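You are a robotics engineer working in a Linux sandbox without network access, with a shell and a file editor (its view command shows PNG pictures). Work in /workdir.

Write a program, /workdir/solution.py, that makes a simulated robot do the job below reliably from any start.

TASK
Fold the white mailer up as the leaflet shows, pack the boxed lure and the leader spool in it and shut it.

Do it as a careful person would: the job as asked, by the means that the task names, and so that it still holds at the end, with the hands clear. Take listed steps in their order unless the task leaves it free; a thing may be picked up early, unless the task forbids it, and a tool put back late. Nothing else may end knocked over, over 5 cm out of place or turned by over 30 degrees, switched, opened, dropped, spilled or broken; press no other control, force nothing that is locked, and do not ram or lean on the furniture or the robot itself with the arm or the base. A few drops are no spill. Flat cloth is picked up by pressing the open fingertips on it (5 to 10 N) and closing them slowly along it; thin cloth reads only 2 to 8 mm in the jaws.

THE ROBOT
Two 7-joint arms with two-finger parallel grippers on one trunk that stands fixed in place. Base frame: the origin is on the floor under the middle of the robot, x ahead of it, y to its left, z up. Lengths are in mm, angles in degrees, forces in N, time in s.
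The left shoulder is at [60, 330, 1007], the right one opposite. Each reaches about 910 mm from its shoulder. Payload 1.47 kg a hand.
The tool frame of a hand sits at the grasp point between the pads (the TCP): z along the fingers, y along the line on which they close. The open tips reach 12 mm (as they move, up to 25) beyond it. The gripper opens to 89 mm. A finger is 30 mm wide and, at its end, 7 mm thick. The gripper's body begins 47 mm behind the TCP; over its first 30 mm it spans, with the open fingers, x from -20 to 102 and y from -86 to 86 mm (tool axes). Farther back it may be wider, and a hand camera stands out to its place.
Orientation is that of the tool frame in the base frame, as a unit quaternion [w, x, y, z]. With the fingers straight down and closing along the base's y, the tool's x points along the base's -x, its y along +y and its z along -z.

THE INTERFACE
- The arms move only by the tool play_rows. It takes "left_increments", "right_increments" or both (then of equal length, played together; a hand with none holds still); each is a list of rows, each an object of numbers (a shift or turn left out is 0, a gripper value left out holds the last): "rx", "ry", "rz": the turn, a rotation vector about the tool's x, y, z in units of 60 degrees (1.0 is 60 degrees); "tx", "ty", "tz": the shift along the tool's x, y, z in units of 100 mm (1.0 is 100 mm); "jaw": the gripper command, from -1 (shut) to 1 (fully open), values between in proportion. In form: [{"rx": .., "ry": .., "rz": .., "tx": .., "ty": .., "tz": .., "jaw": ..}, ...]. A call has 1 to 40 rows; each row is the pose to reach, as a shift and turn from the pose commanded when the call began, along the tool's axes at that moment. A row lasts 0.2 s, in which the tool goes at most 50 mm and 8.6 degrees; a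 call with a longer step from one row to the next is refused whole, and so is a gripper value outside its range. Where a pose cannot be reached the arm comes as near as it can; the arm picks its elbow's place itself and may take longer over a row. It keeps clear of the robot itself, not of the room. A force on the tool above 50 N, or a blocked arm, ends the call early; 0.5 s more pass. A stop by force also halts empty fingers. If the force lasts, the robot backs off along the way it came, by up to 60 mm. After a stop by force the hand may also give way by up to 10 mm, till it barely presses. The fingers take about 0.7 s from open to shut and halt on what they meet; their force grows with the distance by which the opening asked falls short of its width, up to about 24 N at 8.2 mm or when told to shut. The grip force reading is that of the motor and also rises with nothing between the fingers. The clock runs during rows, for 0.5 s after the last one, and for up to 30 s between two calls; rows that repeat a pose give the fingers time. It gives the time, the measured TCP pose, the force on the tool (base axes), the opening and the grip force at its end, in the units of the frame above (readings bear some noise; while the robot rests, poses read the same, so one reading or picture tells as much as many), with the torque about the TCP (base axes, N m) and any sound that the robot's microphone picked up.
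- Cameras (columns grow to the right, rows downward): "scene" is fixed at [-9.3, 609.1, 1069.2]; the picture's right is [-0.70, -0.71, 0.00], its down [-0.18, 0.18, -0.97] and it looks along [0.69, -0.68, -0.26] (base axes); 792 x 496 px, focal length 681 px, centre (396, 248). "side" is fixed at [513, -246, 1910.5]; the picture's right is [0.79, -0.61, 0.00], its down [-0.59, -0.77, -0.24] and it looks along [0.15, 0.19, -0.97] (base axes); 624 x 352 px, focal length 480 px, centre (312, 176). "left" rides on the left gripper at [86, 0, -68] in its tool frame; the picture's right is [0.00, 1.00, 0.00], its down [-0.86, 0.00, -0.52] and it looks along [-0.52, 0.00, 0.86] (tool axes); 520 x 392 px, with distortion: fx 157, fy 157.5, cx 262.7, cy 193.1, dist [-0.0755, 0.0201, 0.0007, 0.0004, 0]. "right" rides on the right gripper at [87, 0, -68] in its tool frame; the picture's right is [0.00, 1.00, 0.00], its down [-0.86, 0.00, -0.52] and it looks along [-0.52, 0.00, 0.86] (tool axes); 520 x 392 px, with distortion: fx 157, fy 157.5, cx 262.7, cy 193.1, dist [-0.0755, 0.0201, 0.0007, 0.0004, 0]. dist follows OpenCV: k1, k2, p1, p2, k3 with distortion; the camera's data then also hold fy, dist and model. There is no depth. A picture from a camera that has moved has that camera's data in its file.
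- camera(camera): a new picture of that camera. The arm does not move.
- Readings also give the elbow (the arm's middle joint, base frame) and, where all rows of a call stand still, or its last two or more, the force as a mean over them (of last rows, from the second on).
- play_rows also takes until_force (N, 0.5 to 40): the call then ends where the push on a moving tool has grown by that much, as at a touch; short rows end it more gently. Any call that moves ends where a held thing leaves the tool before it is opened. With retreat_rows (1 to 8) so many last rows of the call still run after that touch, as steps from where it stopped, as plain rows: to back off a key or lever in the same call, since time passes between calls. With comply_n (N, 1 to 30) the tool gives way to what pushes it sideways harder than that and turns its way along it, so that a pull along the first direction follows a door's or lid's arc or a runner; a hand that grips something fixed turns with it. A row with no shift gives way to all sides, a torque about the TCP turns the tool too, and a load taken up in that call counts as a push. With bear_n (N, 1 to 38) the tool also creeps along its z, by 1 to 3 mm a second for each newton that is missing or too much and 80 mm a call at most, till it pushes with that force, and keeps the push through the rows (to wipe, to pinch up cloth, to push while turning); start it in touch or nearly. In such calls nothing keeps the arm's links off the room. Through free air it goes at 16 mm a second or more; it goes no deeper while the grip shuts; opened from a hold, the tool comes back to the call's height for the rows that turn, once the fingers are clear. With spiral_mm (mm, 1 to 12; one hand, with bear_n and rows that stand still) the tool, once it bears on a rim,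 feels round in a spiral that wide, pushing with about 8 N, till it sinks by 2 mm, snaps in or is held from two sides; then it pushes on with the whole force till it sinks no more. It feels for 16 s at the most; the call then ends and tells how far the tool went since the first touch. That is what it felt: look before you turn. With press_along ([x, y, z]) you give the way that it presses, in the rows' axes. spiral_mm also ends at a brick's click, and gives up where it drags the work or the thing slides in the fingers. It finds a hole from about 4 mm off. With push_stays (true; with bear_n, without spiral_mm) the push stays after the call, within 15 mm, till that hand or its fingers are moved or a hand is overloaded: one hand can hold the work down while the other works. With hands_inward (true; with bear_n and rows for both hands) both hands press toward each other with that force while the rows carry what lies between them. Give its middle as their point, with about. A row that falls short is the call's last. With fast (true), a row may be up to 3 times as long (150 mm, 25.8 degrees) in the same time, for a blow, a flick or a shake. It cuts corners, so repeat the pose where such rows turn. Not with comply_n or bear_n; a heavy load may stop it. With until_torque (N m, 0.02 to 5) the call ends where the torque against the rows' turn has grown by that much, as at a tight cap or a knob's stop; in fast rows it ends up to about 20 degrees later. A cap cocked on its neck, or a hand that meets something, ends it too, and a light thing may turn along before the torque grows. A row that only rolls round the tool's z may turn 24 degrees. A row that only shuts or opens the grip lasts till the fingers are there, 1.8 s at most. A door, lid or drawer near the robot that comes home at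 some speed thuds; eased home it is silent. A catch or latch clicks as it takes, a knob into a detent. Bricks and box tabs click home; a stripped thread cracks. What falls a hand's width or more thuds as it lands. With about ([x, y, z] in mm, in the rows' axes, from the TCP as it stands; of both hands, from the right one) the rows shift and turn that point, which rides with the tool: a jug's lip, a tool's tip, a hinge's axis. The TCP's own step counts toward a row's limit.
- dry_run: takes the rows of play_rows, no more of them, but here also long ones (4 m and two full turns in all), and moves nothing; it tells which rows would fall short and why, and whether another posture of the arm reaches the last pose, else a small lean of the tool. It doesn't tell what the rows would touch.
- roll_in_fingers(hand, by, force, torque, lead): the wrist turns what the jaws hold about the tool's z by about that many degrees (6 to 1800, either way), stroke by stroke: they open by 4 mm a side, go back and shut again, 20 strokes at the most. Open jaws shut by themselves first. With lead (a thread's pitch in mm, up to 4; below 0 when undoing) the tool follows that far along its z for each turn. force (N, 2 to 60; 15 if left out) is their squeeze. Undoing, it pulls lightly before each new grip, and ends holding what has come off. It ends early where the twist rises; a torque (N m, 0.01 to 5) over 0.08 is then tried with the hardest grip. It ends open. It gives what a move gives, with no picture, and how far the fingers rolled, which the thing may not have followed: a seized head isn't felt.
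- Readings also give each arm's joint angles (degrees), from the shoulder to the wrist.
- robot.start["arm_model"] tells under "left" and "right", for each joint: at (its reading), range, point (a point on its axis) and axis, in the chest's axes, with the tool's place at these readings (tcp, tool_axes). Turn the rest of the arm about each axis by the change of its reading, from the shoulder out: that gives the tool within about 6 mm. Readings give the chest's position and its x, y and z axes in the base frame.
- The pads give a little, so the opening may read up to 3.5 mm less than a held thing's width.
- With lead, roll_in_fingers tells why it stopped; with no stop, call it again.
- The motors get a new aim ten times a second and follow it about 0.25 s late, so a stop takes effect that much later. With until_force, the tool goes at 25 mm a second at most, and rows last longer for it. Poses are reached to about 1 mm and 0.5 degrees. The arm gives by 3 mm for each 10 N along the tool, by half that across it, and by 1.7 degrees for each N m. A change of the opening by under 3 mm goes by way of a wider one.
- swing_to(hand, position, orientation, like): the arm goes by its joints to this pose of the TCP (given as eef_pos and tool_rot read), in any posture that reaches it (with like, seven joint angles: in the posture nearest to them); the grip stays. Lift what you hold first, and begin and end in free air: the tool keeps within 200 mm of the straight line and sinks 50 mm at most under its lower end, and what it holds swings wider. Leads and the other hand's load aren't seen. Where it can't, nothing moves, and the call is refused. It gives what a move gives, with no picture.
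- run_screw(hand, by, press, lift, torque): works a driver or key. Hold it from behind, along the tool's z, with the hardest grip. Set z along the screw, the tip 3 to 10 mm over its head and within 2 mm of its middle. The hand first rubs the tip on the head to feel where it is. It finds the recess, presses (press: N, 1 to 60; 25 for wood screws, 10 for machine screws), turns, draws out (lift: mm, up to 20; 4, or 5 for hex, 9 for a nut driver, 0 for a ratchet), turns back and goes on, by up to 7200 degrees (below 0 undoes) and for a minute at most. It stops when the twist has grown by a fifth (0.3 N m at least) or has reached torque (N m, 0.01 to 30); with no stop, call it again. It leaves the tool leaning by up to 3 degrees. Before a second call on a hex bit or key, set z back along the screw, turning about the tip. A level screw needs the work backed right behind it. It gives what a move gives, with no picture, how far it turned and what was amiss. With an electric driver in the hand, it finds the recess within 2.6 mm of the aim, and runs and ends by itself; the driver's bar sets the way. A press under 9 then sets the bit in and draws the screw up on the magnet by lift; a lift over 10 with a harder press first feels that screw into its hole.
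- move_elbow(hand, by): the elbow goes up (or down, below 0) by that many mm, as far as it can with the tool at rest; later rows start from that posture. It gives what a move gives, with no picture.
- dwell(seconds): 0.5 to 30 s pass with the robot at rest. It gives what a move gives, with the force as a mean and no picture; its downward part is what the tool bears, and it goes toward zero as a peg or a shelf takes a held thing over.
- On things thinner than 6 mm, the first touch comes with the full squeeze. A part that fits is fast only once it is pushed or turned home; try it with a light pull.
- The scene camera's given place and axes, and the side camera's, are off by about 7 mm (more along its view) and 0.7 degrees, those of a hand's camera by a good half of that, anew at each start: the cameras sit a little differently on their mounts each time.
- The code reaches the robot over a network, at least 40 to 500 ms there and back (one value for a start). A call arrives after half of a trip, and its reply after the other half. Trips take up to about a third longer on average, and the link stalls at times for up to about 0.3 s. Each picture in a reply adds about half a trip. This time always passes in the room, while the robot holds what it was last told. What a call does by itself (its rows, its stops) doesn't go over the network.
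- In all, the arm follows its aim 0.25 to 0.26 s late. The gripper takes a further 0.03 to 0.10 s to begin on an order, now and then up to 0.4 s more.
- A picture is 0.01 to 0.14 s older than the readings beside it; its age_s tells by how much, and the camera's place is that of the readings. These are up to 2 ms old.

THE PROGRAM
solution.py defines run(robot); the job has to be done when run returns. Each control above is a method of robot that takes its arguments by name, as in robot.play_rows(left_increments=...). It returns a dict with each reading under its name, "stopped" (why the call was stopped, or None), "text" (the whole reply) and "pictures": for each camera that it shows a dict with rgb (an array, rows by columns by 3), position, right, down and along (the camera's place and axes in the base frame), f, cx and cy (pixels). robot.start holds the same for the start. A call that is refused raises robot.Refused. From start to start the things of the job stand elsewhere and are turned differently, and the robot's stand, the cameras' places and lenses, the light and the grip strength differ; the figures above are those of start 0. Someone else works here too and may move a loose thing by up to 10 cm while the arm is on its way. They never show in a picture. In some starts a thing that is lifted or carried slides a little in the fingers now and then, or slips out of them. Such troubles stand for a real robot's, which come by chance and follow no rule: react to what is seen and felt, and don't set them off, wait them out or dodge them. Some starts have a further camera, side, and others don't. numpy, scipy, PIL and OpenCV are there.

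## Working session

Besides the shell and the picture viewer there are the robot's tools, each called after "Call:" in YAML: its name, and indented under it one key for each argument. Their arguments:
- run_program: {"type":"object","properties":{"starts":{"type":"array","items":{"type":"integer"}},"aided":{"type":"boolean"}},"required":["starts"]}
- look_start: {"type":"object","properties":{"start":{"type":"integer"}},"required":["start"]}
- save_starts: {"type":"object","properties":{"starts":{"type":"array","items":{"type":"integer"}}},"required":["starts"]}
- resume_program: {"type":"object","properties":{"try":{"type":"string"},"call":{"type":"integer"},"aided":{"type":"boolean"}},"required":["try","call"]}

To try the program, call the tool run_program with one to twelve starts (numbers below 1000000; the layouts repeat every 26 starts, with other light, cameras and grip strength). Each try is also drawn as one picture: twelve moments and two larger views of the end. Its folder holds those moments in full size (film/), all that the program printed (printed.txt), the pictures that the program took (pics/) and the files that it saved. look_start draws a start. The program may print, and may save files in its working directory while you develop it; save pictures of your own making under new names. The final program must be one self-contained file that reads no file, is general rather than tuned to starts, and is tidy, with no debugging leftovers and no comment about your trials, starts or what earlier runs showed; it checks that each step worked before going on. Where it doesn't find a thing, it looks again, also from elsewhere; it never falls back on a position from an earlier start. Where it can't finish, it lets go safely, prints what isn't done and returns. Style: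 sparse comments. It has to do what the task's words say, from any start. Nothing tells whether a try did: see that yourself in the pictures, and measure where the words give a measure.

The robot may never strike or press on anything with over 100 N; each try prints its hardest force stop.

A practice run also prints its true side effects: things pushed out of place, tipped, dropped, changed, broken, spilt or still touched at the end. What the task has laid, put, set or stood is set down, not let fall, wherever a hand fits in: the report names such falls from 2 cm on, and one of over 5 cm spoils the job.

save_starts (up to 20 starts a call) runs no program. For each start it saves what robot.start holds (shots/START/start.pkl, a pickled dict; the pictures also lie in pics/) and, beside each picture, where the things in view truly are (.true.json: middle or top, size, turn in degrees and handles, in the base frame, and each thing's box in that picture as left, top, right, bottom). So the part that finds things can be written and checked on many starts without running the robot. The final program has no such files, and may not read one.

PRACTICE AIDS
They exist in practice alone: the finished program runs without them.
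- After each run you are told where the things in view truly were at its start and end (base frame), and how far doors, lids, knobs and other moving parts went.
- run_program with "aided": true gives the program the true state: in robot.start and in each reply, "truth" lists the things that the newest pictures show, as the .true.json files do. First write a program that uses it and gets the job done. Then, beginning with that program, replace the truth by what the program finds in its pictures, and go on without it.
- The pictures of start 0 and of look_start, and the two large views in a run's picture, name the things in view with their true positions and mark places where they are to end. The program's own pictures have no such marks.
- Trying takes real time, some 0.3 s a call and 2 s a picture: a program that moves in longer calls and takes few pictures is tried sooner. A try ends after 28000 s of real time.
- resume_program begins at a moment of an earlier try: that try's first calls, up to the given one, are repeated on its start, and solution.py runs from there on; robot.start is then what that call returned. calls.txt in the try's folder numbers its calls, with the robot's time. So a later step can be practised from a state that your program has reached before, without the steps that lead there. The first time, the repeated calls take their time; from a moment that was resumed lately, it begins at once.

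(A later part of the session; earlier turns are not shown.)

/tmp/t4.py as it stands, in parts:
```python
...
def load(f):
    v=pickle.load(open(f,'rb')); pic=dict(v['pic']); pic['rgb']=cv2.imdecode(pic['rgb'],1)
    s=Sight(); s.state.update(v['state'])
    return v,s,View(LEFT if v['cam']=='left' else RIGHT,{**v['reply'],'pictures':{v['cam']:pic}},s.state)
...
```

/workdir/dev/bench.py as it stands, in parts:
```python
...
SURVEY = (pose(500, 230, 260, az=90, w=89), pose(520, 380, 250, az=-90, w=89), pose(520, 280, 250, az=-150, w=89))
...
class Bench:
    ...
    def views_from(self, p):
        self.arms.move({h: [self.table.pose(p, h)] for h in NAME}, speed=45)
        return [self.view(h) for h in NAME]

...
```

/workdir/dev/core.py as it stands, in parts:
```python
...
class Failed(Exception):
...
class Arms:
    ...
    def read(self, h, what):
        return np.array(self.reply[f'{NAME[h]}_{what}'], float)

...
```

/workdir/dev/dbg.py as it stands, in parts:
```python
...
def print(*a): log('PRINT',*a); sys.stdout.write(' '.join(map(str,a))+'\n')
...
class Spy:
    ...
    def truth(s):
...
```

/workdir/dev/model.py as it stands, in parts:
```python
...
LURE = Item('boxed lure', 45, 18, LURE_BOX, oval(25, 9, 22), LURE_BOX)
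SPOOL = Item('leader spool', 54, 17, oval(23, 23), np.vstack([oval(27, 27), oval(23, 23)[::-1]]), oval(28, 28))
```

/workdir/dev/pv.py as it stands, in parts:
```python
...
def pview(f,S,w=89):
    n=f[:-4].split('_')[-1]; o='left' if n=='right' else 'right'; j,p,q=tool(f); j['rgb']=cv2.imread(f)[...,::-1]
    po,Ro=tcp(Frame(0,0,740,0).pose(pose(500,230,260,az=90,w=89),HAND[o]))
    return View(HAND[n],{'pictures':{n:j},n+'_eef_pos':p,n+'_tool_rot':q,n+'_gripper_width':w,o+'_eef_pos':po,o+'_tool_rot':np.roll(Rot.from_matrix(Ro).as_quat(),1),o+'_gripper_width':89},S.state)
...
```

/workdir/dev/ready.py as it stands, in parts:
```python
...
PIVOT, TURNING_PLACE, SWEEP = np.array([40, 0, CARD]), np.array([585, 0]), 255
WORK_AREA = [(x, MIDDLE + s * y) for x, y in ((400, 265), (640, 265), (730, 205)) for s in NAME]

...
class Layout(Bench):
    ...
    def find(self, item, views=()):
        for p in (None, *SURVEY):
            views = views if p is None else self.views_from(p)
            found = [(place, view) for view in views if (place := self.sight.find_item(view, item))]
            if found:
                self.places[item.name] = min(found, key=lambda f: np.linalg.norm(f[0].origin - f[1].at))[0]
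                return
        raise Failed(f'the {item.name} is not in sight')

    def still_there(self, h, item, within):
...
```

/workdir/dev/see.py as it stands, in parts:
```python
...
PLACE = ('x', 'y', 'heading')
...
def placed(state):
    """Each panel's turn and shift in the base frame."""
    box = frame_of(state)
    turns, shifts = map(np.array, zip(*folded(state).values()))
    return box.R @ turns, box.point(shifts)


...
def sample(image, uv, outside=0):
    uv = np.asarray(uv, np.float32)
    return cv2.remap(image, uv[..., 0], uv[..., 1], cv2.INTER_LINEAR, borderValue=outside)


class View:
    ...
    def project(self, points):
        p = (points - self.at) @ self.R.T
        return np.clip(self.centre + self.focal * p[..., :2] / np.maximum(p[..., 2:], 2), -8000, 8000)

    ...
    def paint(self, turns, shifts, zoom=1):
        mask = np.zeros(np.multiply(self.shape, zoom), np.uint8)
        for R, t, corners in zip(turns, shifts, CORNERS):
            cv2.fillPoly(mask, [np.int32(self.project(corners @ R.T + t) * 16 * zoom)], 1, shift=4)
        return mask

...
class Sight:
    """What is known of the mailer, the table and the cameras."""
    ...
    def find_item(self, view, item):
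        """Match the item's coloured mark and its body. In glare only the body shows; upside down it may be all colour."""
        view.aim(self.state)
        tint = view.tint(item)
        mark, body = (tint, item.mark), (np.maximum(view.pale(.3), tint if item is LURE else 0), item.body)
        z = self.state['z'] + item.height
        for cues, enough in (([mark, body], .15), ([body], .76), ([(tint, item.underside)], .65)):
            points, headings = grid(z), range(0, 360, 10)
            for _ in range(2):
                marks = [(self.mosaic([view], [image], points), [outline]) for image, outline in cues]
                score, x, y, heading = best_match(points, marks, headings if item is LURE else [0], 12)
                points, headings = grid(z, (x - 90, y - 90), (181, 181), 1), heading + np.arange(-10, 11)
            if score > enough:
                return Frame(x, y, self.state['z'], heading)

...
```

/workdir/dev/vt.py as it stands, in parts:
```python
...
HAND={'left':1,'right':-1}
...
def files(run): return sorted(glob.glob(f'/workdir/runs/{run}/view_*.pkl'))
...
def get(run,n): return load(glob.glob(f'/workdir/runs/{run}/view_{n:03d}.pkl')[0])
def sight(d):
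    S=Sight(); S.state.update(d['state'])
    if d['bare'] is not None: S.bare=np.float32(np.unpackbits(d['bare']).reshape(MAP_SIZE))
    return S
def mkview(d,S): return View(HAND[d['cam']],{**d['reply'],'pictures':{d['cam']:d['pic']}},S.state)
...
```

View /tmp/e.png

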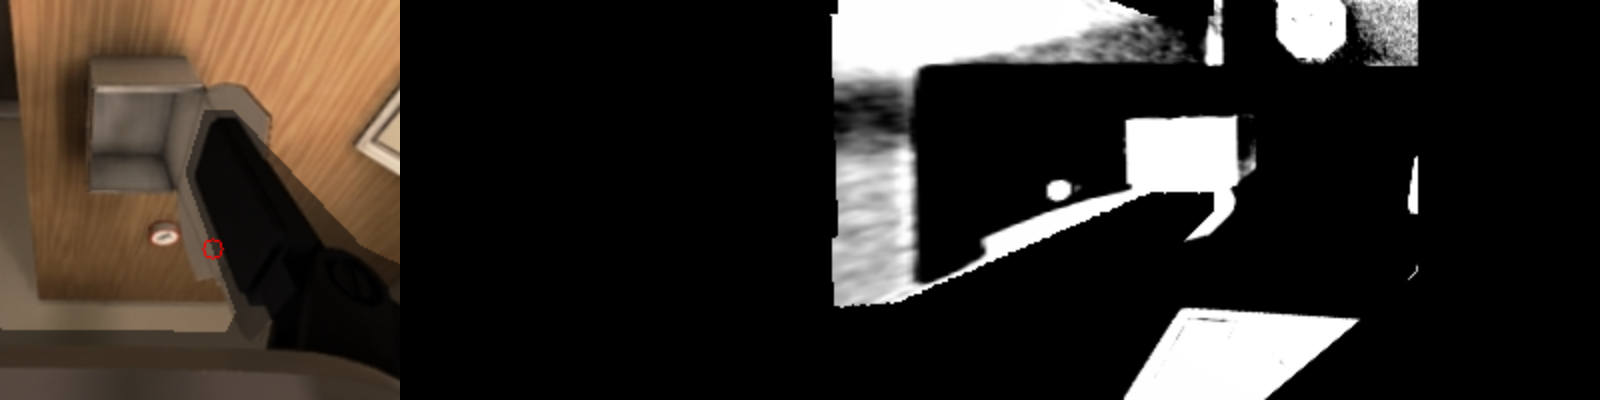

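```bash
cd /workdir/dev; python - <<'E'
def sub(f,a,b):
    s=open(f).read(); assert s.count(a)==1,(f,a); open(f,'w').write(s.replace(a,b))
sub('see.py',"""            if score > enough:
                return Frame""","""            on_mailer = sample(view.paint(*placed(self.state)), [[view.project(np.array([x, y, z]))]])[0, 0]
            if score > enough and (len(cues) > 1 or not on_mailer):
                return Frame""")
sub('ready.py',"""        for p in (None, *SURVEY):
            views = views if p is None else self.views_from(p)
            found = [(place, view) for view in views if (place := self.sight.find_item(view, item))]
            if found:
                self.places[item.name] = min(found, key=lambda f: np.linalg.norm(f[0].origin - f[1].at))[0]
                return
        raise Failed(f'the {item.name} is not in sight')
""","""        \"\"\"Look from one place after another till the item is seen from nearby; the nearest sighting counts.\"\"\"
        found = {}
        for p in (None, *SURVEY):
            for view in views if p is None else self.views_from(p):
                if place := self.sight.find_item(view, item):
                    found[np.linalg.norm(place.origin - view.at)] = place
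            if found and min(found) < NEARBY:
                break
        if not found:
            raise Failed(f'the {item.name} is not in sight')
        self.places[item.name] = found[min(found)]
""")
sub('ready.py',"WORK_AREA = [","NEARBY = 520\nWORK_AREA = [")
E
cat > /tmp/e.py <<'E'
import sys; sys.path.insert(0,'/workdir/dev')
from pv import *
from multiprocessing import Pool
cv2.setNumThreads(1)
O={}
for _f in ('core','model','see'): exec(open(f'/workdir/dev/{_f}_069.py').read(),O)
def one(f):
    d=load(f); w=d['where']
    if not (w.startswith('still_there') or 'survey' in w or w.endswith('<find')): return []
    S=sight(d)
    if 'survey' in w: S.state.update(zip(PLACE,truth(d)[:3] if not isinstance(truth(d),dict) else [truth(d)[k] for k in PLACE]))
    try: v=mkview(d,S)
    except Failed: return []
    out=[]
    for it,oi in ((LURE,O['LURE']),(SPOOL,O['SPOOL'])):
        if it.name not in d['T']: continue
        a=S.find_item(v,it); So=O['Sight'](); So.state.update(S.state); vo=O['View'](HAND[d['cam']],{**d['reply'],'pictures':{d['cam']:d['pic']}},So.state); b=So.find_item(vo,oi)
        c=np.array(d['T'][it.name]['centre']); e=lambda f:None if f is None else round(float(np.linalg.norm(f.origin[:2]-c[:2])))
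        out.append((f[14:17]+d['id'],w[:11],it.name,e(a),e(b),a and round(float(np.linalg.norm(a.origin-v.at)))))
    return out
fs=[f for r in sorted(glob.glob('/workdir/runs/06[3478]_*')) for f in sorted(glob.glob(r+'/view_*.pkl'))]
with Pool(8) as p: R=sum(p.map(one,fs,20),[])
print(len(R),'changed',[r for r in R if r[3]!=r[4]]); print('far off',[r for r in R if r[3] and r[3]>45][:12])
near={}
for r in R:
    if r[1].startswith('views_from') and r[5] and int(r[0][-3:])<9: k=(r[0][:6],r[2]); near[k]=min(near.get(k,9999),r[5])
print(len(near),sorted(near.values())[-12:])
D='/workdir/runs/070_start322/pics/'; S=Sight(); S.state.update(x=586,y=9,heading=0,front=90,back=85)
v=pview(D+'278_left.png',S); print('on mailer',sample(v.paint(*placed(S.state)),[[v.project(np.array([762,-343,758.]))]]))
E
time timeout 560 python /tmp/e.py 2>&1 | tail -12
```

```text
real	9m20.031s
user	0m0.770s
sys	0m0.105s
```

```bash
cd /workdir/dev; pgrep -fc /tmp/e.py; nproc; cat > /tmp/e.py <<'E'
import sys; sys.path.insert(0,'/workdir/dev')
from pv import *
import time
cv2.setNumThreads(1)
D='/workdir/runs/070_start322/pics/'; S=Sight(); S.state.update(x=586,y=9,heading=0,front=90,back=85)
v=pview(D+'278_left.png',S); print('on mailer',sample(v.paint(*placed(S.state)),[[v.project(np.array([762,-343,758.]))]]),flush=True)
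t=time.time(); f=S.find_item(pview(D+'028_left.png',S,0),LURE); print(f.origin,time.time()-t,flush=True)
for n in (363,375,387):
    d=get('068_start283',n); S=sight(d); f=S.find_item(mkview(d,S),SPOOL); print(n,f and f.origin,flush=True)
n=0; bad=[]; t=time.time()
for f in files('06[48]_*'):
    d=pickle.load(open(f,'rb'))
    if not d['where'].startswith('still_there'): continue
    d=load(f); S=sight(d); v=mkview(d,S)
    c=min((np.array(d['T'][i.name]['centre'],float) for i in (LURE,SPOOL)),key=lambda c:np.linalg.norm(c-v.at))+[0,0,9]
    n+=1
    if sample(v.paint(*placed(S.state)),[[v.project(c)]])[0,0]: bad.append(d['id'])
    if time.time()-t>50: break
print(n,bad)
E
OMP_NUM_THREADS=1 OPENBLAS_NUM_THREADS=1 timeout 100 python /tmp/e.py 2>&1 | tail -12
```

```text
0
2
on mailer [[1]]
[681. 471. 740.] 0.635009765625
363 [ 569.  -204.   739.8]
375 [ 568.  -301.   739.8]
387 [ 564.  -299.   739.8]
175 []
```

```bash
cd /workdir; ls; ls dev; cat dev/mk; diff final_069.py solution.py && echo same; cd dev; diff see_069.py see.py; diff ready_069.py ready.py
```

```text
__pycache__
cand_069.py
dev
final_060.py
final_065.py
final_069.py
lg
pics
runs
shots
solution.py
start0
summ.py
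bench.py
bench_064.py
bench_069.py
core.py
core_064.py
core_069.py
dbg.py
ends.py
exp.py
fold.py
fold_060.py
fold_063.py
fold_064.py
fold_069.py
hk1.py
hk2.py
hk3.py
hk4.py
hooks.py
hooks_sab.py
kin.py
mk
mock.py
model.py
model_069.py
old
parts.pkl
pv.py
ready.py
ready_064.py
ready_069.py
res.py
see.py
see_064.py
see_069.py
see_v1.py
sheet.py
st228.py
vt.py
#!/bin/bash
cd /workdir/dev
if [ $# = 0 ]; then cat core.py model.py see.py bench.py ready.py fold.py | grep -v '# DBG' > ../solution.py
else cat core.py model.py see.py bench.py ready.py fold.py "$@" > ../solution.py; fi
same
245c245,246
<             if score > enough:
---
>             on_mailer = sample(view.paint(*placed(self.state)), [[view.project(np.array([x, y, z]))]])[0, 0]
>             if score > enough and (len(cues) > 1 or not on_mailer):
6a7
> NEARBY = 520
32a34,35
>         """Look from one place after another till the item is seen from nearby; the nearest sighting counts."""
>         found = {}
34,39c37,44
<             views = views if p is None else self.views_from(p)
<             found = [(place, view) for view in views if (place := self.sight.find_item(view, item))]
<             if found:
<                 self.places[item.name] = min(found, key=lambda f: np.linalg.norm(f[0].origin - f[1].at))[0]
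<                 return
<         raise Failed(f'the {item.name} is not in sight')
---
>             for view in views if p is None else self.views_from(p):
>                 if place := self.sight.find_item(view, item):
>                     found[np.linalg.norm(place.origin - view.at)] = place
>             if found and min(found) < NEARBY:
>                 break
>         if not found:
>             raise Failed(f'the {item.name} is not in sight')
>         self.places[item.name] = found[min(found)]
```

```bash
cd /workdir/dev; ./mk; cp ../solution.py ../cand_071.py; python -c "import ast;ast.parse(open('../solution.py').read())"; wc ../solution.py; cat ../solution.py
```

```text
 1404  8421 66994 ../solution.py
import re
from collections import namedtuple
from contextlib import suppress

import cv2
import numpy as np
from scipy.spatial.transform import Rotation as Rot

LEFT, RIGHT = 1, -1
NAME = {LEFT: 'left', RIGHT: 'right'}


class Failed(Exception):
    pass


def sin(a):
    return np.sin(np.radians(a))


def cos(a):
    return np.cos(np.radians(a))


def turn_z(a):
    return np.array([[cos(a), -sin(a), 0], [sin(a), cos(a), 0], [0, 0, 1]])


def wrap(a, period=360):
    return (a + period / 2) % period - period / 2


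def span(a, b, step):
    return np.linspace(a, b, int(np.ceil(abs(b - a) / step)) + 1)


# ---------------------------------------------------------------- hand poses

def pose(x, y, z, lean=(0, 0), az=0, w=0, pad=0, edge=0):
    """Fingertip place, lean of the wrist (degrees toward x, y), bearing of the hand's camera, opening.
    The place is that of the left (1) or right (-1) pad and of its camera-side (1) or far (-1) corner."""
    return np.array([x, y, z, lean[0], lean[1], az, w, pad, edge], float)


def mirrored(p, side):
    return p * [1, side, 1, 1, side, side, 1, side, 1]


def shifted(p, x=0, y=0, z=0, w=None):
    q = p + [x, y, z, 0, 0, 0, 0, 0, 0]
    if w is not None:
        q[6] = w
    return q


def axes(p):
    lean = Rot.from_rotvec(np.radians([-p[4], p[3], 0])).as_matrix()
    return lean @ turn_z(p[5]) @ np.diag([1., -1, -1])


def turn_y(a):
    return np.array([[cos(a), 0, sin(a)], [0, 1, 0], [-sin(a), 0, cos(a)]])


def quaternion_axes(q):
    return Rot.from_quat(np.roll(q, -1)).as_matrix()


def oriented(place, R, near, w=0, pad=0, edge=0):
    """The pose with these tool axes whose bearing is nearest to the given one."""
    up = -R[:, 2]
    lean = up[:2] / max(np.hypot(*up[:2]), 1e-9) * np.degrees(np.arccos(np.clip(up[2], -1, 1)))
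    ahead = axes(pose(0, 0, 0, lean)).T @ R[:, 0]
    return pose(*place, lean, near + wrap(np.degrees(np.arctan2(-ahead[1], ahead[0])) - near), w, pad, edge)


def backed(p, by, w=None):
    return shifted(p, *(-by * axes(p)[:, 2]), w=w)


def tip_offset(w, pad, edge):
    reach = np.interp(w, [0, 10, 20, 40, 60, 75, 89], [24.6, 25.2, 25.3, 24.3, 21.0, 17.3, 12.5])
    return np.array([15 * edge, -pad * w / 2, reach])


def tcp(p):
    R = axes(p)
    return p[:3] - R @ tip_offset(*p[6:]), R


def with_tip(p, pad, edge):
    q = shifted(p, *(axes(p) @ (tip_offset(p[6], pad, edge) - tip_offset(*p[6:]))))
    q[7:] = pad, edge
    return q


class Frame:
    def __init__(self, x, y, z, heading):
        self.origin, self.heading, self.R = np.array([x, y, z], float), heading, turn_z(heading)

    def point(self, p):
        return np.asarray(p, float) @ self.R.T + self.origin

    def local(self, p):
        return (np.asarray(p, float) - self.origin) @ self.R

    def pose(self, p, side=LEFT):
        q = mirrored(p, side)
        q[:3], q[3:5], q[5] = self.point(q[:3]), self.R[:2, :2] @ q[3:5], q[5] + self.heading
        return q


class Arms:
    def __init__(self, robot):
        self.robot, self.reply = robot, robot.start
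        self.aim, self.sent, self.sounds = {}, {}, ''
        for h in NAME:
            az = self.measured(h, pose(0, 0, 0))[5]
            x, y = self.read(h, 'eef_pos')[:2]
            roll = h * self.read(h, 'joint angles')[6] + np.degrees(np.arctan2(y - 330 * h, x - 60))
            self.aim[h] = pose(0, 0, 0, az=roll + wrap(az - roll), w=self.width(h))
            self.settle(h)

    def call(self, control, **arguments):
        try:
            self.reply = getattr(self.robot, control)(**arguments)
        except self.robot.Refused as refusal:
            raise Failed(str(refusal))

    def read(self, h, what):
        return np.array(self.reply[f'{NAME[h]}_{what}'], float)

    def width(self, h):
        return float(self.read(h, 'gripper_width'))

    def force(self, h):
        return self.read(h, 'mean force' if f'{NAME[h]}_mean force' in self.reply else 'contact_force')

    def measured(self, h, like):
        R = quaternion_axes(self.read(h, 'tool_rot'))
        return oriented(self.read(h, 'eef_pos') + R @ tip_offset(*like[6:]), R, *like[5:])

    def settle(self, h):
        """Take the measured pose of an unloaded hand as its commanded one."""
        self.aim[h] = self.measured(h, self.aim[h])
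        self.sent[h] = tcp(self.aim[h])

    def steps(self, h, way, speed, turn):
        p, out = self.aim[h], []
        for q in way:
            p = with_tip(p, *q[7:])
            (a, Ra), (b, Rb) = tcp(p), tcp(q)
            angle = np.linalg.norm(q[3:5] - p[3:5]) + abs(q[5] - p[5])
            n = max(np.linalg.norm(b - a) / speed, np.linalg.norm(q[:3] - p[:3]) / speed, angle / turn,
                    abs(q[6] - p[6]) / 22, 1)
            out += list(np.linspace(p, q, int(np.ceil(n - 1e-6)) + 1)[1:])
            p = q
        return out

    def play(self, plan, **options):
        for h, steps in plan.items():
            at, R0 = self.sent[h]
            rows = options[NAME[h] + '_increments'] = []
            for p in steps:
                t, R = tcp(p)
                values = [*(R0.T @ (t - at) / 100), *(Rot.from_matrix(R0.T @ R).as_rotvec(degrees=True) / 60),
                          np.clip(p[6] / 44.5 - 1, -1, 1)]
                rows.append(dict(zip(('tx', 'ty', 'tz', 'rx', 'ry', 'rz', 'jaw'), map(float, values))))
        self.call('play_rows', **options)
        self.sounds += str(self.reply.get('heard', ''))
        for h, steps in plan.items():
            self.aim[h], self.sent[h] = steps[-1], tcp(steps[-1])
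        short = [k for k in self.reply if 'out of reach' in k]
        return self.reply['stopped'] or (short[0] + ': ' + str(self.reply[short[0]]) if short else None)

    def plan(self, ways, speed, turn, rest=0):
        plan = {h: self.steps(h, way, speed, turn) for h, way in ways.items()}
        n = max(map(len, plan.values())) + rest
        return {h: s + s[-1:] * (n - len(s)) for h, s in plan.items()}

    def move(self, ways, speed=30, turn=8, rest=0):
        """Follow the ways of one or both hands. A call that ends because card slid off a pad is taken up again."""
        plan = self.plan(ways, speed, turn, rest)
        for _ in range(12):
            ways = {h: plan.get(h, [self.aim[h]]) for h in NAME}
            why = self.play({h: s[:40] for h, s in plan.items()})
            if not why:
                plan = {h: s[40:] for h, s in plan.items() if s[40:]}
                if not plan:
                    return
                continue
            row = re.search(r'row (\d+)', why)
            ways = {h: s[min(int(row[1]) if row else 40, len(s)) - 1:] for h, s in ways.items()}
            for h in NAME:
                self.aim[h] = ways[h][0]
                self.settle(h)
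            if 'left the tool' not in why:
                raise Failed(why)
            plan = self.plan(ways, speed, turn)
        raise Failed('a move was stopped again and again')

    def swing(self, h, p):
        """Go by the joints into the arm's plain posture, elbow up."""
        p = shifted(p, w=self.aim[h][6])
        at, R = tcp(p)
        out = np.degrees(np.arctan2(330 - h * at[1], at[0] - 60))
        self.call('swing_to', hand=NAME[h], position=at.tolist(), orientation=np.roll(Rot.from_matrix(R).as_quat(), 1).tolist(),
                  like=[float(a) for a in (out, -12, 0, 130, 0, 60, h * p[5] + out)])
        self.aim[h], self.sent[h] = p, (at, R)
        if self.reply['stopped']:
            self.settle(h)
            raise Failed(self.reply['stopped'])

    def go(self, h, way, **options):
        self.move({h: way}, **options)

    def touch(self, h, way, force, speed=4):
        """Follow the way until the push has grown by the force; tells whether it did."""
        why = self.play({h: self.steps(h, way, speed, 8)[:40]}, until_force=force)
        if why:
            self.settle(h)
            if 'out of reach' in why:
                raise Failed(why)
        return bool(why)

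    def press(self, h, force, rounds=2):
        """Bear straight down with that force, and with none sideways."""
        for _ in range(rounds):
            error = self.force(h) - [0, 0, force]
            if np.linalg.norm(error) < 3:
                break
            self.go(h, [shifted(self.aim[h], *np.clip(error * [.22, .22, .33], -6, 6))], speed=4, rest=2)

    def rub(self, h, way, force):
        """Follow the way, bearing on what lies below however it slopes, and lift off."""
        self.play({h: self.steps(h, way, 1.5, 8)[:40]}, bear_n=force)
        self.settle(h)
        self.go(h, [shifted(self.aim[h], z=20)], rest=3)
        self.settle(h)


# ---------------------------------------------------------------- the blank: x toward the lid, y to the left

CARD = 2.8
WALL_X, SIDE_Y, EAR_Y, WING_Y = 59, 93.2, 90, 82
HEIGHT, LID_X, TUCK_X = 61, 120, 234.3
TOP_Y, INNER_Y, EDGE_Y, TAB_Y = 154.3, 161.1, 220, 222.5


def blank_panels():
    """name: (parent, a point of its crease, the way from there outward, outline on the flat blank)"""
    def both(half):
        return half + [(x, -y) for x, y in half[::-1]]
    notch = [(-120 + 10.5 * sin(a), 10.5 * cos(a)) for a in (0, 30, 60, 85)]
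    corner = [(269.5 + 20 * sin(a), 57.5 + 20 * cos(a)) for a in (0, 30, 60, 90)]
    panels = {
        'floor': (None, (0, 0), (1, 0), both([(-59, SIDE_Y), (59, SIDE_Y)])),
        'front': ('floor', (-WALL_X, 0), (-1, 0), both([(-59, 90), (-120, 90)] + notch)),
        'back': ('floor', (WALL_X, 0), (1, 0), both([(59, 90), (120, 90)])),
        'lid': ('back', (LID_X, 0), (1, 0), both([(120, 82), (TUCK_X, 82)])),
        'tuck': ('lid', (TUCK_X, 0), (1, 0), both([(TUCK_X, 77.5)] + corner)),
    }
    ear = [(62, 90), (62, 144.5), (101.5, 144.5), (116, 121), (117, 90)]
    wing = [(124, 82), (125.3, 93.5), (128.5, 101), (134, 107.5), (153, 123.3), (171, 134), (210, 134), (227, 82)]
    inner = [(56.5, INNER_Y), (53, EDGE_Y), (42, EDGE_Y), (41, TAB_Y), (21, TAB_Y), (20, EDGE_Y)]
    for s, side in NAME.items():
        for name, parent, y, outline in (
                ('front ear', 'front', EAR_Y, [(-x, y) for x, y in ear]),
                ('back ear', 'back', EAR_Y, ear),
                ('wing', 'lid', WING_Y, wing),
                ('outer', 'floor', SIDE_Y, [(60, SIDE_Y), (60, TOP_Y), (-60, TOP_Y), (-60, SIDE_Y)]),
                ('top', side + ' outer', TOP_Y, [(56.5, TOP_Y), (56.5, INNER_Y), (-56.5, INNER_Y), (-56.5, TOP_Y)]),
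                ('inner', side + ' top', INNER_Y, inner + [(-x, y) for x, y in inner[::-1]])):
            panels[f'{side} {name}'] = (parent, (0, s * y), (0, s), [(x, s * y) for x, y in outline])
    return panels


PANELS = blank_panels()


def folded(angles):
    """The turn and shift that take each panel from the flat blank to its place, for these crease angles."""
    out = {}
    for name, (parent, at, way, _) in PANELS.items():
        if parent is None:
            out[name] = np.eye(3), np.zeros(3)
            continue
        R = cv2.Rodrigues(np.radians(angles.get(name, 0)) * np.array([way[1], -way[0], 0.]))[0]
        hinge = np.array([*at, CARD / 2])
        Rp, tp = out[parent]
        out[name] = Rp @ R, Rp @ (hinge - R @ hinge) + tp
    return out


def oval(a, b, x=0):
    return np.array([(x + a * cos(t), b * sin(t), 0) for t in range(0, 361, 15)])


Item = namedtuple('Item', 'name width height body mark underside')
LURE_BOX = np.array([(-55, -22.5, 0), (55, -22.5, 0), (55, 22.5, 0), (-55, 22.5, 0)])
LURE = Item('boxed lure', 45, 18, LURE_BOX, oval(25, 9, 22), LURE_BOX)
SPOOL = Item('leader spool', 54, 17, oval(23, 23), np.vstack([oval(27, 27), oval(23, 23)[::-1]]), oval(28, 28))


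# ---------------------------------------------------------------- seeing

MAP_CORNER, MAP_SIZE, CELL = np.array([300, -800]), (200, 400), 4
CAMERA = np.array([86.5, 0, -67.6])
USUAL_TABLE = 740.
PLACE = ('x', 'y', 'heading')
MOUNT = {'pitch': .6, 'yaw': .6, 'roll': .6, 'across': 4, 'down': 4, 'along': 7}


def block(x, y, z):
    return np.array([(a, b, c) for a in x for b in y for c in z], float)


def hand_shape(w):
    """Convex pieces of a gripper in its tool frame."""
    tip = tip_offset(w, 0, 0)[2]
    pieces = [block((-40, 40), (-62, 62), (-51, -260)), block((0, 104), (-25, 25), (-60, -110))]
    for s in (1, -1):
        knuckle = block((-16, 16), s * (w / 2 + np.array([-1, 15])), (tip - 42,))
        pieces.append(np.vstack([block((-15, 15), s * (w / 2 + np.array([-1, 7])), (tip,)), knuckle]))
        pieces.append(np.vstack([knuckle, block((-18, 18), (s * (8 + .15 * w), s * (55 + .36 * w)), (-50,))]))
    return pieces


def outline_samples(step=5):
    """Points along the panels' outlines, but for those in shaded nooks: panel, place, and the way out of the panel."""
    rows = []
    for k, (*_, outline) in enumerate(PANELS.values()):
        corners = np.array(outline, float)
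        sense = np.sign(cv2.contourArea(corners.astype(np.float32), True))
        for a, b in zip(corners, np.roll(corners, -1, 0)):
            length = np.linalg.norm(b - a)
            out = sense * np.array([b[1] - a[1], a[0] - b[0]]) / length
            rows += [(k, *(a + (b - a) * t / length), CARD / 2, *out, 0) for t in np.arange(4, length - 3, step)]
    rows = np.array(rows)
    x, y = rows[:, 1], abs(rows[:, 2])
    rows = rows[(x < -WALL_X - .1) | (x > 150) | (x < LID_X) & (y > SIDE_Y + .1)]
    return rows[:, 0].astype(int), rows[:, 1:4], rows[:, 4:]


OWNER, SPOTS, OUTWARD = outline_samples()
CORNERS = [np.array([(x, y, CARD / 2) for x, y in outline]) for *_, outline in PANELS.values()]


def frame_of(state):
    return Frame(*(state[k] for k in ('x', 'y', 'z', 'heading')))


def placed(state):
    """Each panel's turn and shift in the base frame."""
    box = frame_of(state)
    turns, shifts = map(np.array, zip(*folded(state).values()))
    return box.R @ turns, box.point(shifts)


def grid(z, corner=MAP_CORNER, size=MAP_SIZE, cell=CELL):
    rows, columns = np.indices(size)
    return np.dstack([corner[0] + cell * rows, corner[1] + cell * columns, np.full(size, z)])


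def cells(points):
    """Column and row of these points on the map of the table."""
    return (np.asarray(points)[..., :2] - MAP_CORNER)[..., ::-1] / CELL


def room_in(mask):
    return CELL * cv2.distanceTransform(np.uint8(mask), cv2.DIST_L2, 5)


def stencil(outlines, heading, cell, rim):
    """Weights that give the mean within the outlines less the mean on a rim around them."""
    half = int((max(np.linalg.norm(c, axis=1).max() for c in outlines) + rim) / cell) + 1
    shape = np.zeros((2 * half + 1,) * 2, np.uint8)
    for corners in outlines:
        cv2.fillPoly(shape, [np.int32(((corners @ turn_z(heading).T)[:, 1::-1] / cell + half) * 16)], 1, shift=4)
    around = (cv2.distanceTransform(1 - shape, cv2.DIST_L2, 5) <= rim / cell) & (shape == 0)
    return np.float32(shape / shape.sum() - around / around.sum())


def best_match(points, marks, headings, rim):
    """Score, x, y and heading of the place where each mark's outlines best fit its image."""
< truncated lines 387-1114 >
...ars, till the jaws straddle both walls."""
        def lift(a):
            return pose(-2, *on_wall(a, 55, SIDE_Y), (0, np.interp(a, [42, 75], [45, 35])), -90, 50, pad=1, edge=1)
        self.reach(h, shifted(lift(26), y=75, z=8), 110)
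        self.go(h, [shifted(lift(26), y=40)] + [lift(a) for a in span(26, 90, 8)], speed=10, rest=2)
        for steps in ([(0, 5, 35, -90, 50), (18, 15, 35, -90, 50), (32, 22, 32, -90, 50), (45, 27, 28, -90, 50)],
                      [(58, 32, 20, -90, 52), (70, 36, 10, -100, 54)], [(82, 41, 8, -180, 58)], [(92, 43, 6, -180, 58)]):
            self.go(h, [on_roll(*step) for step in steps], speed=6, rest=2)

    def resume_roll(self, h):
        """One finger raises a side that has sprung back half rolled; the other then passes over its inner wall."""
        def lift(a, w=89):
            lean, az, gap = (np.interp(a, [55, 90], v) for v in ([4, 14], [-180, -168], [0, 2.5]))
            y, z = on_wall(a, HEIGHT, SIDE_Y)
            return pose(-13, y + gap, z - 7, (0, lean), az, w, pad=-1)
        self.reach(h, shifted(lift(48), y=12))
        self.go(h, [lift(a) for a in span(48, 90, 6)], speed=6, rest=2)
        self.go(h, [lift(90, w) for w in span(89, 54, 7)], rest=2)

    def lock_side(self, h):
        """Roll the inner wall down, squeeze it to the outer one and push its tabs home."""
        def clamp(z, w):
            return pose(-8, SIDE_Y + CARD / 2 - max(w, 9) / 2, z, az=-180, w=w)
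        down = [on_roll(110, 45, 3, -180, 51), on_roll(135, 48, 0, -180, 42), on_roll(155, 54, 0, -180, 31)]
        self.go(h, down, speed=6, rest=2)
        for _ in range(3):
            # The tabs drag on the floor, so the jaws rise as they close.
            for z, w in ((7, 30), (8, 26), (9.5, 22), (11, 18), (12, 14), (13, 9), (14, 0)):
                self.go(h, [clamp(z, w)], speed=2, rest=2)
            if self.arms.width(h) < 13:
                break
            self.go(h, [clamp(14, 36)], rest=2)
        else:
            self.go(h, down[1::-1] + [on_roll(80, 45, 8, -180, 75), shifted(on_roll(60, 45, 4, -180, 89), z=15)], speed=8)
            return self.rise(h)
        for z in (7, 1, -5, -9, -13):
            self.go(h, [clamp(z, 4)], speed=2, rest=3)
            if self.clicked or self.arms.force(h)[2] > 26:
                break
        free = shifted(clamp(8, 0), y=-3, w=30)
        self.go(h, [clamp(8, 4), free, free, shifted(free, z=70)], speed=12, rest=1)
        if not self.clicked:
            self.go(h, [clamp(z, 0) for z in (78, 78, 78, 68, 62, 57)], speed=3, rest=3)
        self.rise(h)

    @property
    def clicked(self):
        return self.arms.sounds.count('click') >= 2

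    def raise_walls(self):
        angle = self.state
        self.work(LEFT, self.on_floor, self.fold_front, {'front': 70}, lambda _: angle['front'] > 50)
        if self.overreach > 15:
            self.let_go(RIGHT)
            self.square_up()
        self.work(LEFT, self.on_floor, self.break_back, {'back': 22, 'lid': 0}, lambda _: angle['back'] > 14)
        self.work(LEFT, self.on_flap, self.flip_back, {'back': 97, 'lid': 0, 'front': 60, 'left back ear': -40, 'right back ear': -40},
                  lambda _: angle['back'] > 65)
        self.draw_box(LEFT, SIDES_X)

    def make_side(self, h):
        angle = self.state
        back, front, outer, top, inner = (f'{NAME[h]} {k}' for k in ('back ear', 'front ear', 'outer', 'top', 'inner'))
        shape = {outer: 33, top: 27, inner: 4}

        def roll(h, _):
            (self.resume_roll if shape[inner] > 30 else self.start_roll)(h)
            shape.update(zip(shape, SPRUNG))
            self.lock_side(h)
            shape.update(zip(shape, LOCKED if self.clicked else SPRUNG))
        self.work(h, self.on_front, self.fold_ears, {back: 77, front: 77, 'back': 88},
                  lambda swept: swept and min(angle[back], angle[front]) > 40)
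        self.work(h, self.on_front, self.break_side, shape, lambda _: angle[outer] > 15)
        self.arms.sounds = ''
        self.work(h, self.on_front, roll, shape, lambda _: self.clicked)
        for crease, value in zip((back, front, *shape), (90, 90, *LOCKED)):
            angle[crease] = value
            del self.slack[crease]

    def pick(self, item):
        """Look from above, look again just before the fingers go down, and grip. Tells the hand."""
        for _ in range(6):
            h = self.park(item)

            def over(z, w=item.width + 30):
                place = self.places[item.name]
                az = 30 + wrap(h * place.heading - 30, 180) if item is LURE else -140
                return pose(*place.origin + [0, 0, z], az=h * az, w=w)
            self.turn_to(h, over(0))
            self.arms.go(h, [over(117), over(67)], speed=35)
            if self.still_there(h, item, 6) and not self.arms.touch(h, [over(40), over(7)], 8):
                self.arms.go(h, [over(7, item.width), over(7, 0)], rest=4)
                if self.carrying(h, item):
                    self.arms.go(h, [over(19, 0)], speed=8)
                    return h
                self.arms.go(h, [over(7)], rest=2)
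            self.rise(h, 117)
        raise Failed(f'the {item.name} cannot be gripped')

    def carrying(self, h, item):
        return abs(self.arms.width(h) - item.width) < 5

    def steady(self, h):
        self.holds[h] = self.on_side
        self.on_side(h, -20, 30, 12)

    def nudge(self, h, x, y, by):
        """A fingertip comes down on the item and draws it along, or pushes it off the wall's top if it lies that high."""
        p = pose(x, y, 115, (np.interp(x, [-46, -28, -10, 4], [12, 3, -5, -10]), 0), 90)
        self.reach(h, p)
        if self.arms.touch(h, [self.box.pose(shifted(p, z=-105), h)], 3):
            self.steady(-h)
            if self.at(h)[2] > HEIGHT + 10:
                before, past = (shifted(p, y=EAR_Y - y + d * np.sign(by[1]), z=-46) for d in (-60, 18))
                self.go(h, [p, shifted(before, z=46), before], speed=15)
                self.arms.touch(h, [self.box.pose(past, h)], 6)
            else:
                self.arms.rub(h, [self.box.pose(shifted(self.at(h), *by), h)], 7)
        self.go(h, [shifted(self.at(h), z=50), pose(-30, 90, 200, (0, 10), 90)])
        self.let_go(-h)
        self.stand_by(-h)
        # A call that ends by touch takes the load off the holding hand too.
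        self.arms.settle(-h)

    def look_in(self, h, item):
        self.reach(h, LOOK_IN)
        views = self.view(h), self.look(h)
        patches = [self.sight.find_colours(view, item) for view in views]
        return patches[0] or patches[1] or self.sight.find_colours(self.look(-h), item)

    def clear_of_walls(self, h, item, to):
        """Draw the item away from a wall that it lies on or too near for the lid's flaps. Tells its x if it lies inside."""
        for leeway in range(8):
            patch = self.look_in(h, item)
            if not patch:
                return None
            (x, y), (_, half) = patch
            side, y = LEFT if y > 0 else RIGHT, abs(y)
            if abs(x) > WALL_X or y - half > SIDE_Y + 35:
                return None
            if y > EAR_Y:
                self.nudge(side, min(x, 10), max(y - half, SIDE_Y) + 22, (0, 55))
            elif y + half > WING_Y - 15 + leeway or x < to - 3 - leeway:
                self.nudge(side, min(x, 14), min(y + half - 18, 68), (max(to - x, 0), -y))
            else:
                return x
        raise Failed(f'the {item.name} cannot be moved off the wall')

    def put_in(self, item, x, z, az):
        """Carry the item low beside the box and lower it in by feel. Tells the hand and where the item then lies."""
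        way = [pose(x, 200, 19, az=np.clip(az, -140, 90)), pose(x, 165, 90, az=az), pose(x, 0, 90, az=az)]
        for _ in range(4):
            h = self.pick(item)
            self.look(-h)
            self.go(h, way, speed=20)
            if self.carrying(h, item):
                self.arms.touch(h, [self.box.pose(pose(x, 0, z, az=az), h)], 8)
            landed = self.carrying(h, item) and self.at(h)[2] < 40
            if self.carrying(h, item) and not landed:
                self.go(h, way[::-1] + [shifted(way[0], y=40, z=-11)], speed=15)
            p = shifted(self.at(h), w=item.width + 9)
            self.go(h, [p], rest=3)
            self.go(h, [shifted(p, z=25), shifted(p, x=-25, z=100)], speed=12)
            seen = self.clear_of_walls(h, item, x)
            if seen is not None or landed:
                return h, seen
            self.find(item)
        raise Failed(f'the {item.name} cannot be put in')

    def push_back(self, h):
        """A fingertip slides the lure to the back wall, where the hand itself has no room."""
        self.steady(-h)
        self.reach(h, pose(-40, 0, 50, (12, 0), 90))
        self.go(h, [pose(-47, 0, 26, (12, 0), 90), pose(-46, 0, 14, (12, 0), 90)], speed=5, rest=2)
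        self.go(h, [pose(-28, 0, 12, (3, 0), 90), pose(-10, 0, 12, (-5, 0), 90), pose(4, 0, 13, (-10, 0), 90)], speed=6, rest=2)
        self.go(h, [pose(-5, 0, 16, (-8, 0), 90), pose(-10, 0, 110, (-8, 0), 90), pose(-30, 90, 200, (0, 10), 90)])
        self.let_go(-h)

    def pack_lure(self):
        for h in NAME:
            self.let_go(h)
            self.stand_by(h)
        h, seen = self.put_in(LURE, LURE_X, 19, 90)
        for _ in range(2):
            if seen is None or seen < 28:
                self.push_back(h)
                seen = self.clear_of_walls(h, LURE, LURE_X)

    def pack_spool(self):
        h, _ = self.put_in(SPOOL, SPOOL_X, 11, -180)
        self.clear_of_walls(h, LURE, LURE_X)

    def break_tuck(self, h, _):
        """Tells whether the flap was still in the jaws when it was bent farthest."""
        def grip(a, w=0):
            crease, R = on_lid(86, -min(a / 8, 8), TUCK_X - LID_X)
            R = R @ turn_y(-a)
            return oriented(crease + R @ [17, 35, 0], R @ turn_y(90) @ axes(pose(0, 0, 0, (0, 42), 90)), 90, w)
        self.reach(h, shifted(grip(0, 50), y=110, z=12), 200)
        self.go(h, [grip(0, 50), grip(0)], speed=15, rest=3)
        self.go(h, [grip(a) for a in span(0, 104, 5)], turn=6, rest=2)
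        bent, off = self.pinching(h), backed(grip(58, 40), 70)
        self.go(h, [grip(a) for a in span(104, 58, 6)] + [grip(58, 40)] * 2 + [off, shifted(off, y=80)], speed=20)
        return bent

    def fold_wing(self, h, _):
        """The lid gives way, so the finger's way is wider than the wing's arc. Tells whether the jaws shut on both."""
        def at(x, y, w=60):
            return pose(x, y, 122, (0, 45), 90, w, pad=1, edge=-1)
        self.reach(h, shifted(at(100, 118), y=45, z=20), 190)
        self.go(h, [at(100, 118), at(80, 118), at(42, 118), at(26, 108), at(20, 95), at(24, 82), at(30, 66, 55),
                    at(42, 52, 40), at(54, 45, 24), at(62, 44, 8)], speed=7, rest=2)
        self.go(h, [at(66, 44, 0)], rest=25)
        flat = self.arms.width(h) > 4.5
        self.go(h, [at(40, 52, 50), at(28, 70, 65), at(22, 95, 70), at(15, 115, 70), shifted(at(15, 155, 70), z=40)], speed=20)
        return flat

    def tuck_in(self, h, end):
        def on_tuck(lid, tuck, r, gap=0):
            crease, R = on_lid(90, lid, TUCK_X - LID_X)
            place = crease + R @ turn_y(-tuck) @ [r, 0, -CARD / 2 - gap]
            return pose(*(place + [np.interp(lid + tuck, [75, 100], [6, 0]), 0, 0]), (-8, 0), 90, 60, pad=1)

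        def across(lid, deeper):
            """One fingertip holds the tuck flap bent, the other lies on the lid."""
            p = on_tuck(lid, np.interp(lid, [4, 25, 66, 78], [112, TUCKED, TUCKED, 104]), np.interp(lid, [35, 60, 78], [38, 31, 20]))
            hinge, R = on_lid(90, lid, 0, -CARD / 2)
            return shifted(p, x=deeper, w=(hinge - p[:3]) @ R[:, 2] / (np.array([cos(8), 0, sin(8)]) @ R[:, 2]))
        lid = np.clip(self.state['lid'] - 6, 0, 44)
        self.reach(h, shifted(on_tuck(lid - 4, 42, 44, 14), y=110), 230)
        self.go(h, [on_tuck(lid - 4, 42, 44, 14)])
        self.go(h, [on_tuck(lid + np.interp(a, [48, 70, 112], [-3, 0, 4]), a, np.interp(a, [48, 70, 112], [44, 43, 38]))
                    for a in span(48, 112, 3.6)], speed=6, rest=2)
        for deeper in (0, 4, 8):
            self.go(h, [across(a, deeper) for a in span(lid + 4, 69, 3)], speed=6, rest=2)
            if self.arms.force(h)[2] < 9:
                break
            lid = 40
            self.go(h, [across(a, deeper) for a in span(69, 44, 3)], speed=6)
        self.go(h, [across(a, deeper) for a in span(69, 78, 3)], speed=6, rest=2)
        p = across(78, deeper)
        self.go(h, [shifted(p, x=-3, z=4, w=p[6] + 3), end], speed=7, rest=2)

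    def shut(self, h, _):
        """Tells whether the lid was felt to go right down."""
        way = [pose(*on_lid(90, a, a - 16, -CARD / 2)[0], (0, 0), 90, 89, pad=-1) for a in span(76, 93, 3)]
        (self.tuck_in if self.state['lid'] < 72 else self.reach)(h, way[0])
        self.go(h, way, speed=4, rest=2)
        self.arms.press(h, 12)
        height = self.arms.measured(h, self.arms.aim[h])[2] - self.state['z']
        self.let_go(-h)
        self.rise(h)
        return height < HEIGHT + 4

    def close(self):
        angle = self.state
        self.draw_box(LEFT, LID_WORK_X)
        self.work(RIGHT, self.on_front, self.fold_wing, {'right wing': 102}, bool)
        self.work(LEFT, self.on_front, self.break_tuck, {'tuck': 52}, bool)
        self.work(LEFT, self.on_front, self.fold_wing, {'left wing': 102}, bool)
        self.work(RIGHT, self.on_side, self.shut, {'lid': 90, 'tuck': 88},
                  lambda down: down and angle['lid'] > 80 and angle['tuck'] > 72)
        self.stand_by(LEFT)

    def give_up(self):
        """Set down what a hand still carries, then clear both hands."""
        for h in NAME:
            if self.arms.aim[h][6] == 0 and self.arms.width(h) > 30:
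                with suppress(Failed):
                    self.arms.touch(h, [shifted(self.arms.aim[h], z=7 - self.at(h)[2])], 5)
                    self.arms.go(h, [shifted(self.arms.aim[h], w=self.arms.width(h) + 10)], rest=3)
        with suppress(Failed):
            self.back_off()


def run(robot):
    job = Job(robot)
    steps = [('lay out the work', job.lay_out),
             ('raise the front and back walls', job.raise_walls),
             ('fold the right side', lambda: job.make_side(RIGHT)),
             ('fold the left side', lambda: job.make_side(LEFT)),
             ('pack the boxed lure', job.pack_lure),
             ('pack the leader spool', job.pack_spool),
             ('shut the lid', job.close)]
    for k, (_, step) in enumerate(steps):
        try:
            step()
        except Failed as problem:
            job.give_up()
            print(f'Stopped: {problem}. Not done: ' + ', '.join(name for name, _ in steps[k:]) + '.')
            return
    print('The mailer is folded, packed and shut.')
```

```bash
cd /workdir; cat dev/ends.py; python dev/ends.py 070; ls runs | tail -15
```

```text
import sys,glob,cv2,numpy as np
ims=[]
for d in sorted(glob.glob(f'/workdir/runs/{sys.argv[1]}_*')):
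    fs=sorted(glob.glob(d+'/film/*.png')+glob.glob(d+'/film/*.jpg')); im=cv2.imread(fs[11])
    h,w=im.shape[:2]; im=cv2.resize(im[int(h*.22):int(h*.9),int(w*.38):int(w*.88)],(400,340)); cv2.putText(im,d[-3:],(5,18),0,.6,(0,255,255),2); ims.append(im)
    print(d[-3:],len(glob.glob(d+'/pics/*.png')),open(d+'/printed.txt').read().strip()[:150])
cv2.imwrite('/tmp/ends.png',np.vstack([np.hstack(ims[k:k+4]) for k in (0,4,8)]))
320 75 The mailer is folded, packed and shut.
321 61 The mailer is folded, packed and shut.
322 65 Stopped: the boxed lure cannot be moved. Not done: pack the boxed lure, pack the leader spool, shut the lid.
323 65 The mailer is folded, packed and shut.
324 62 The mailer is folded, packed and shut.
325 64 The mailer is folded, packed and shut.
326 63 The mailer is folded, packed and shut.
327 63 The mailer is folded, packed and shut.
328 63 The mailer is folded, packed and shut.
329 60 The mailer is folded, packed and shut.
330 66 The mailer is folded, packed and shut.
331 65 The mailer is folded, packed and shut.
069_start317
069_start318
069_start319
070_start320
070_start321
070_start322
070_start323
070_start324
070_start325
070_start326
070_start327
070_start328
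070_start329
070_start330
070_start331
```

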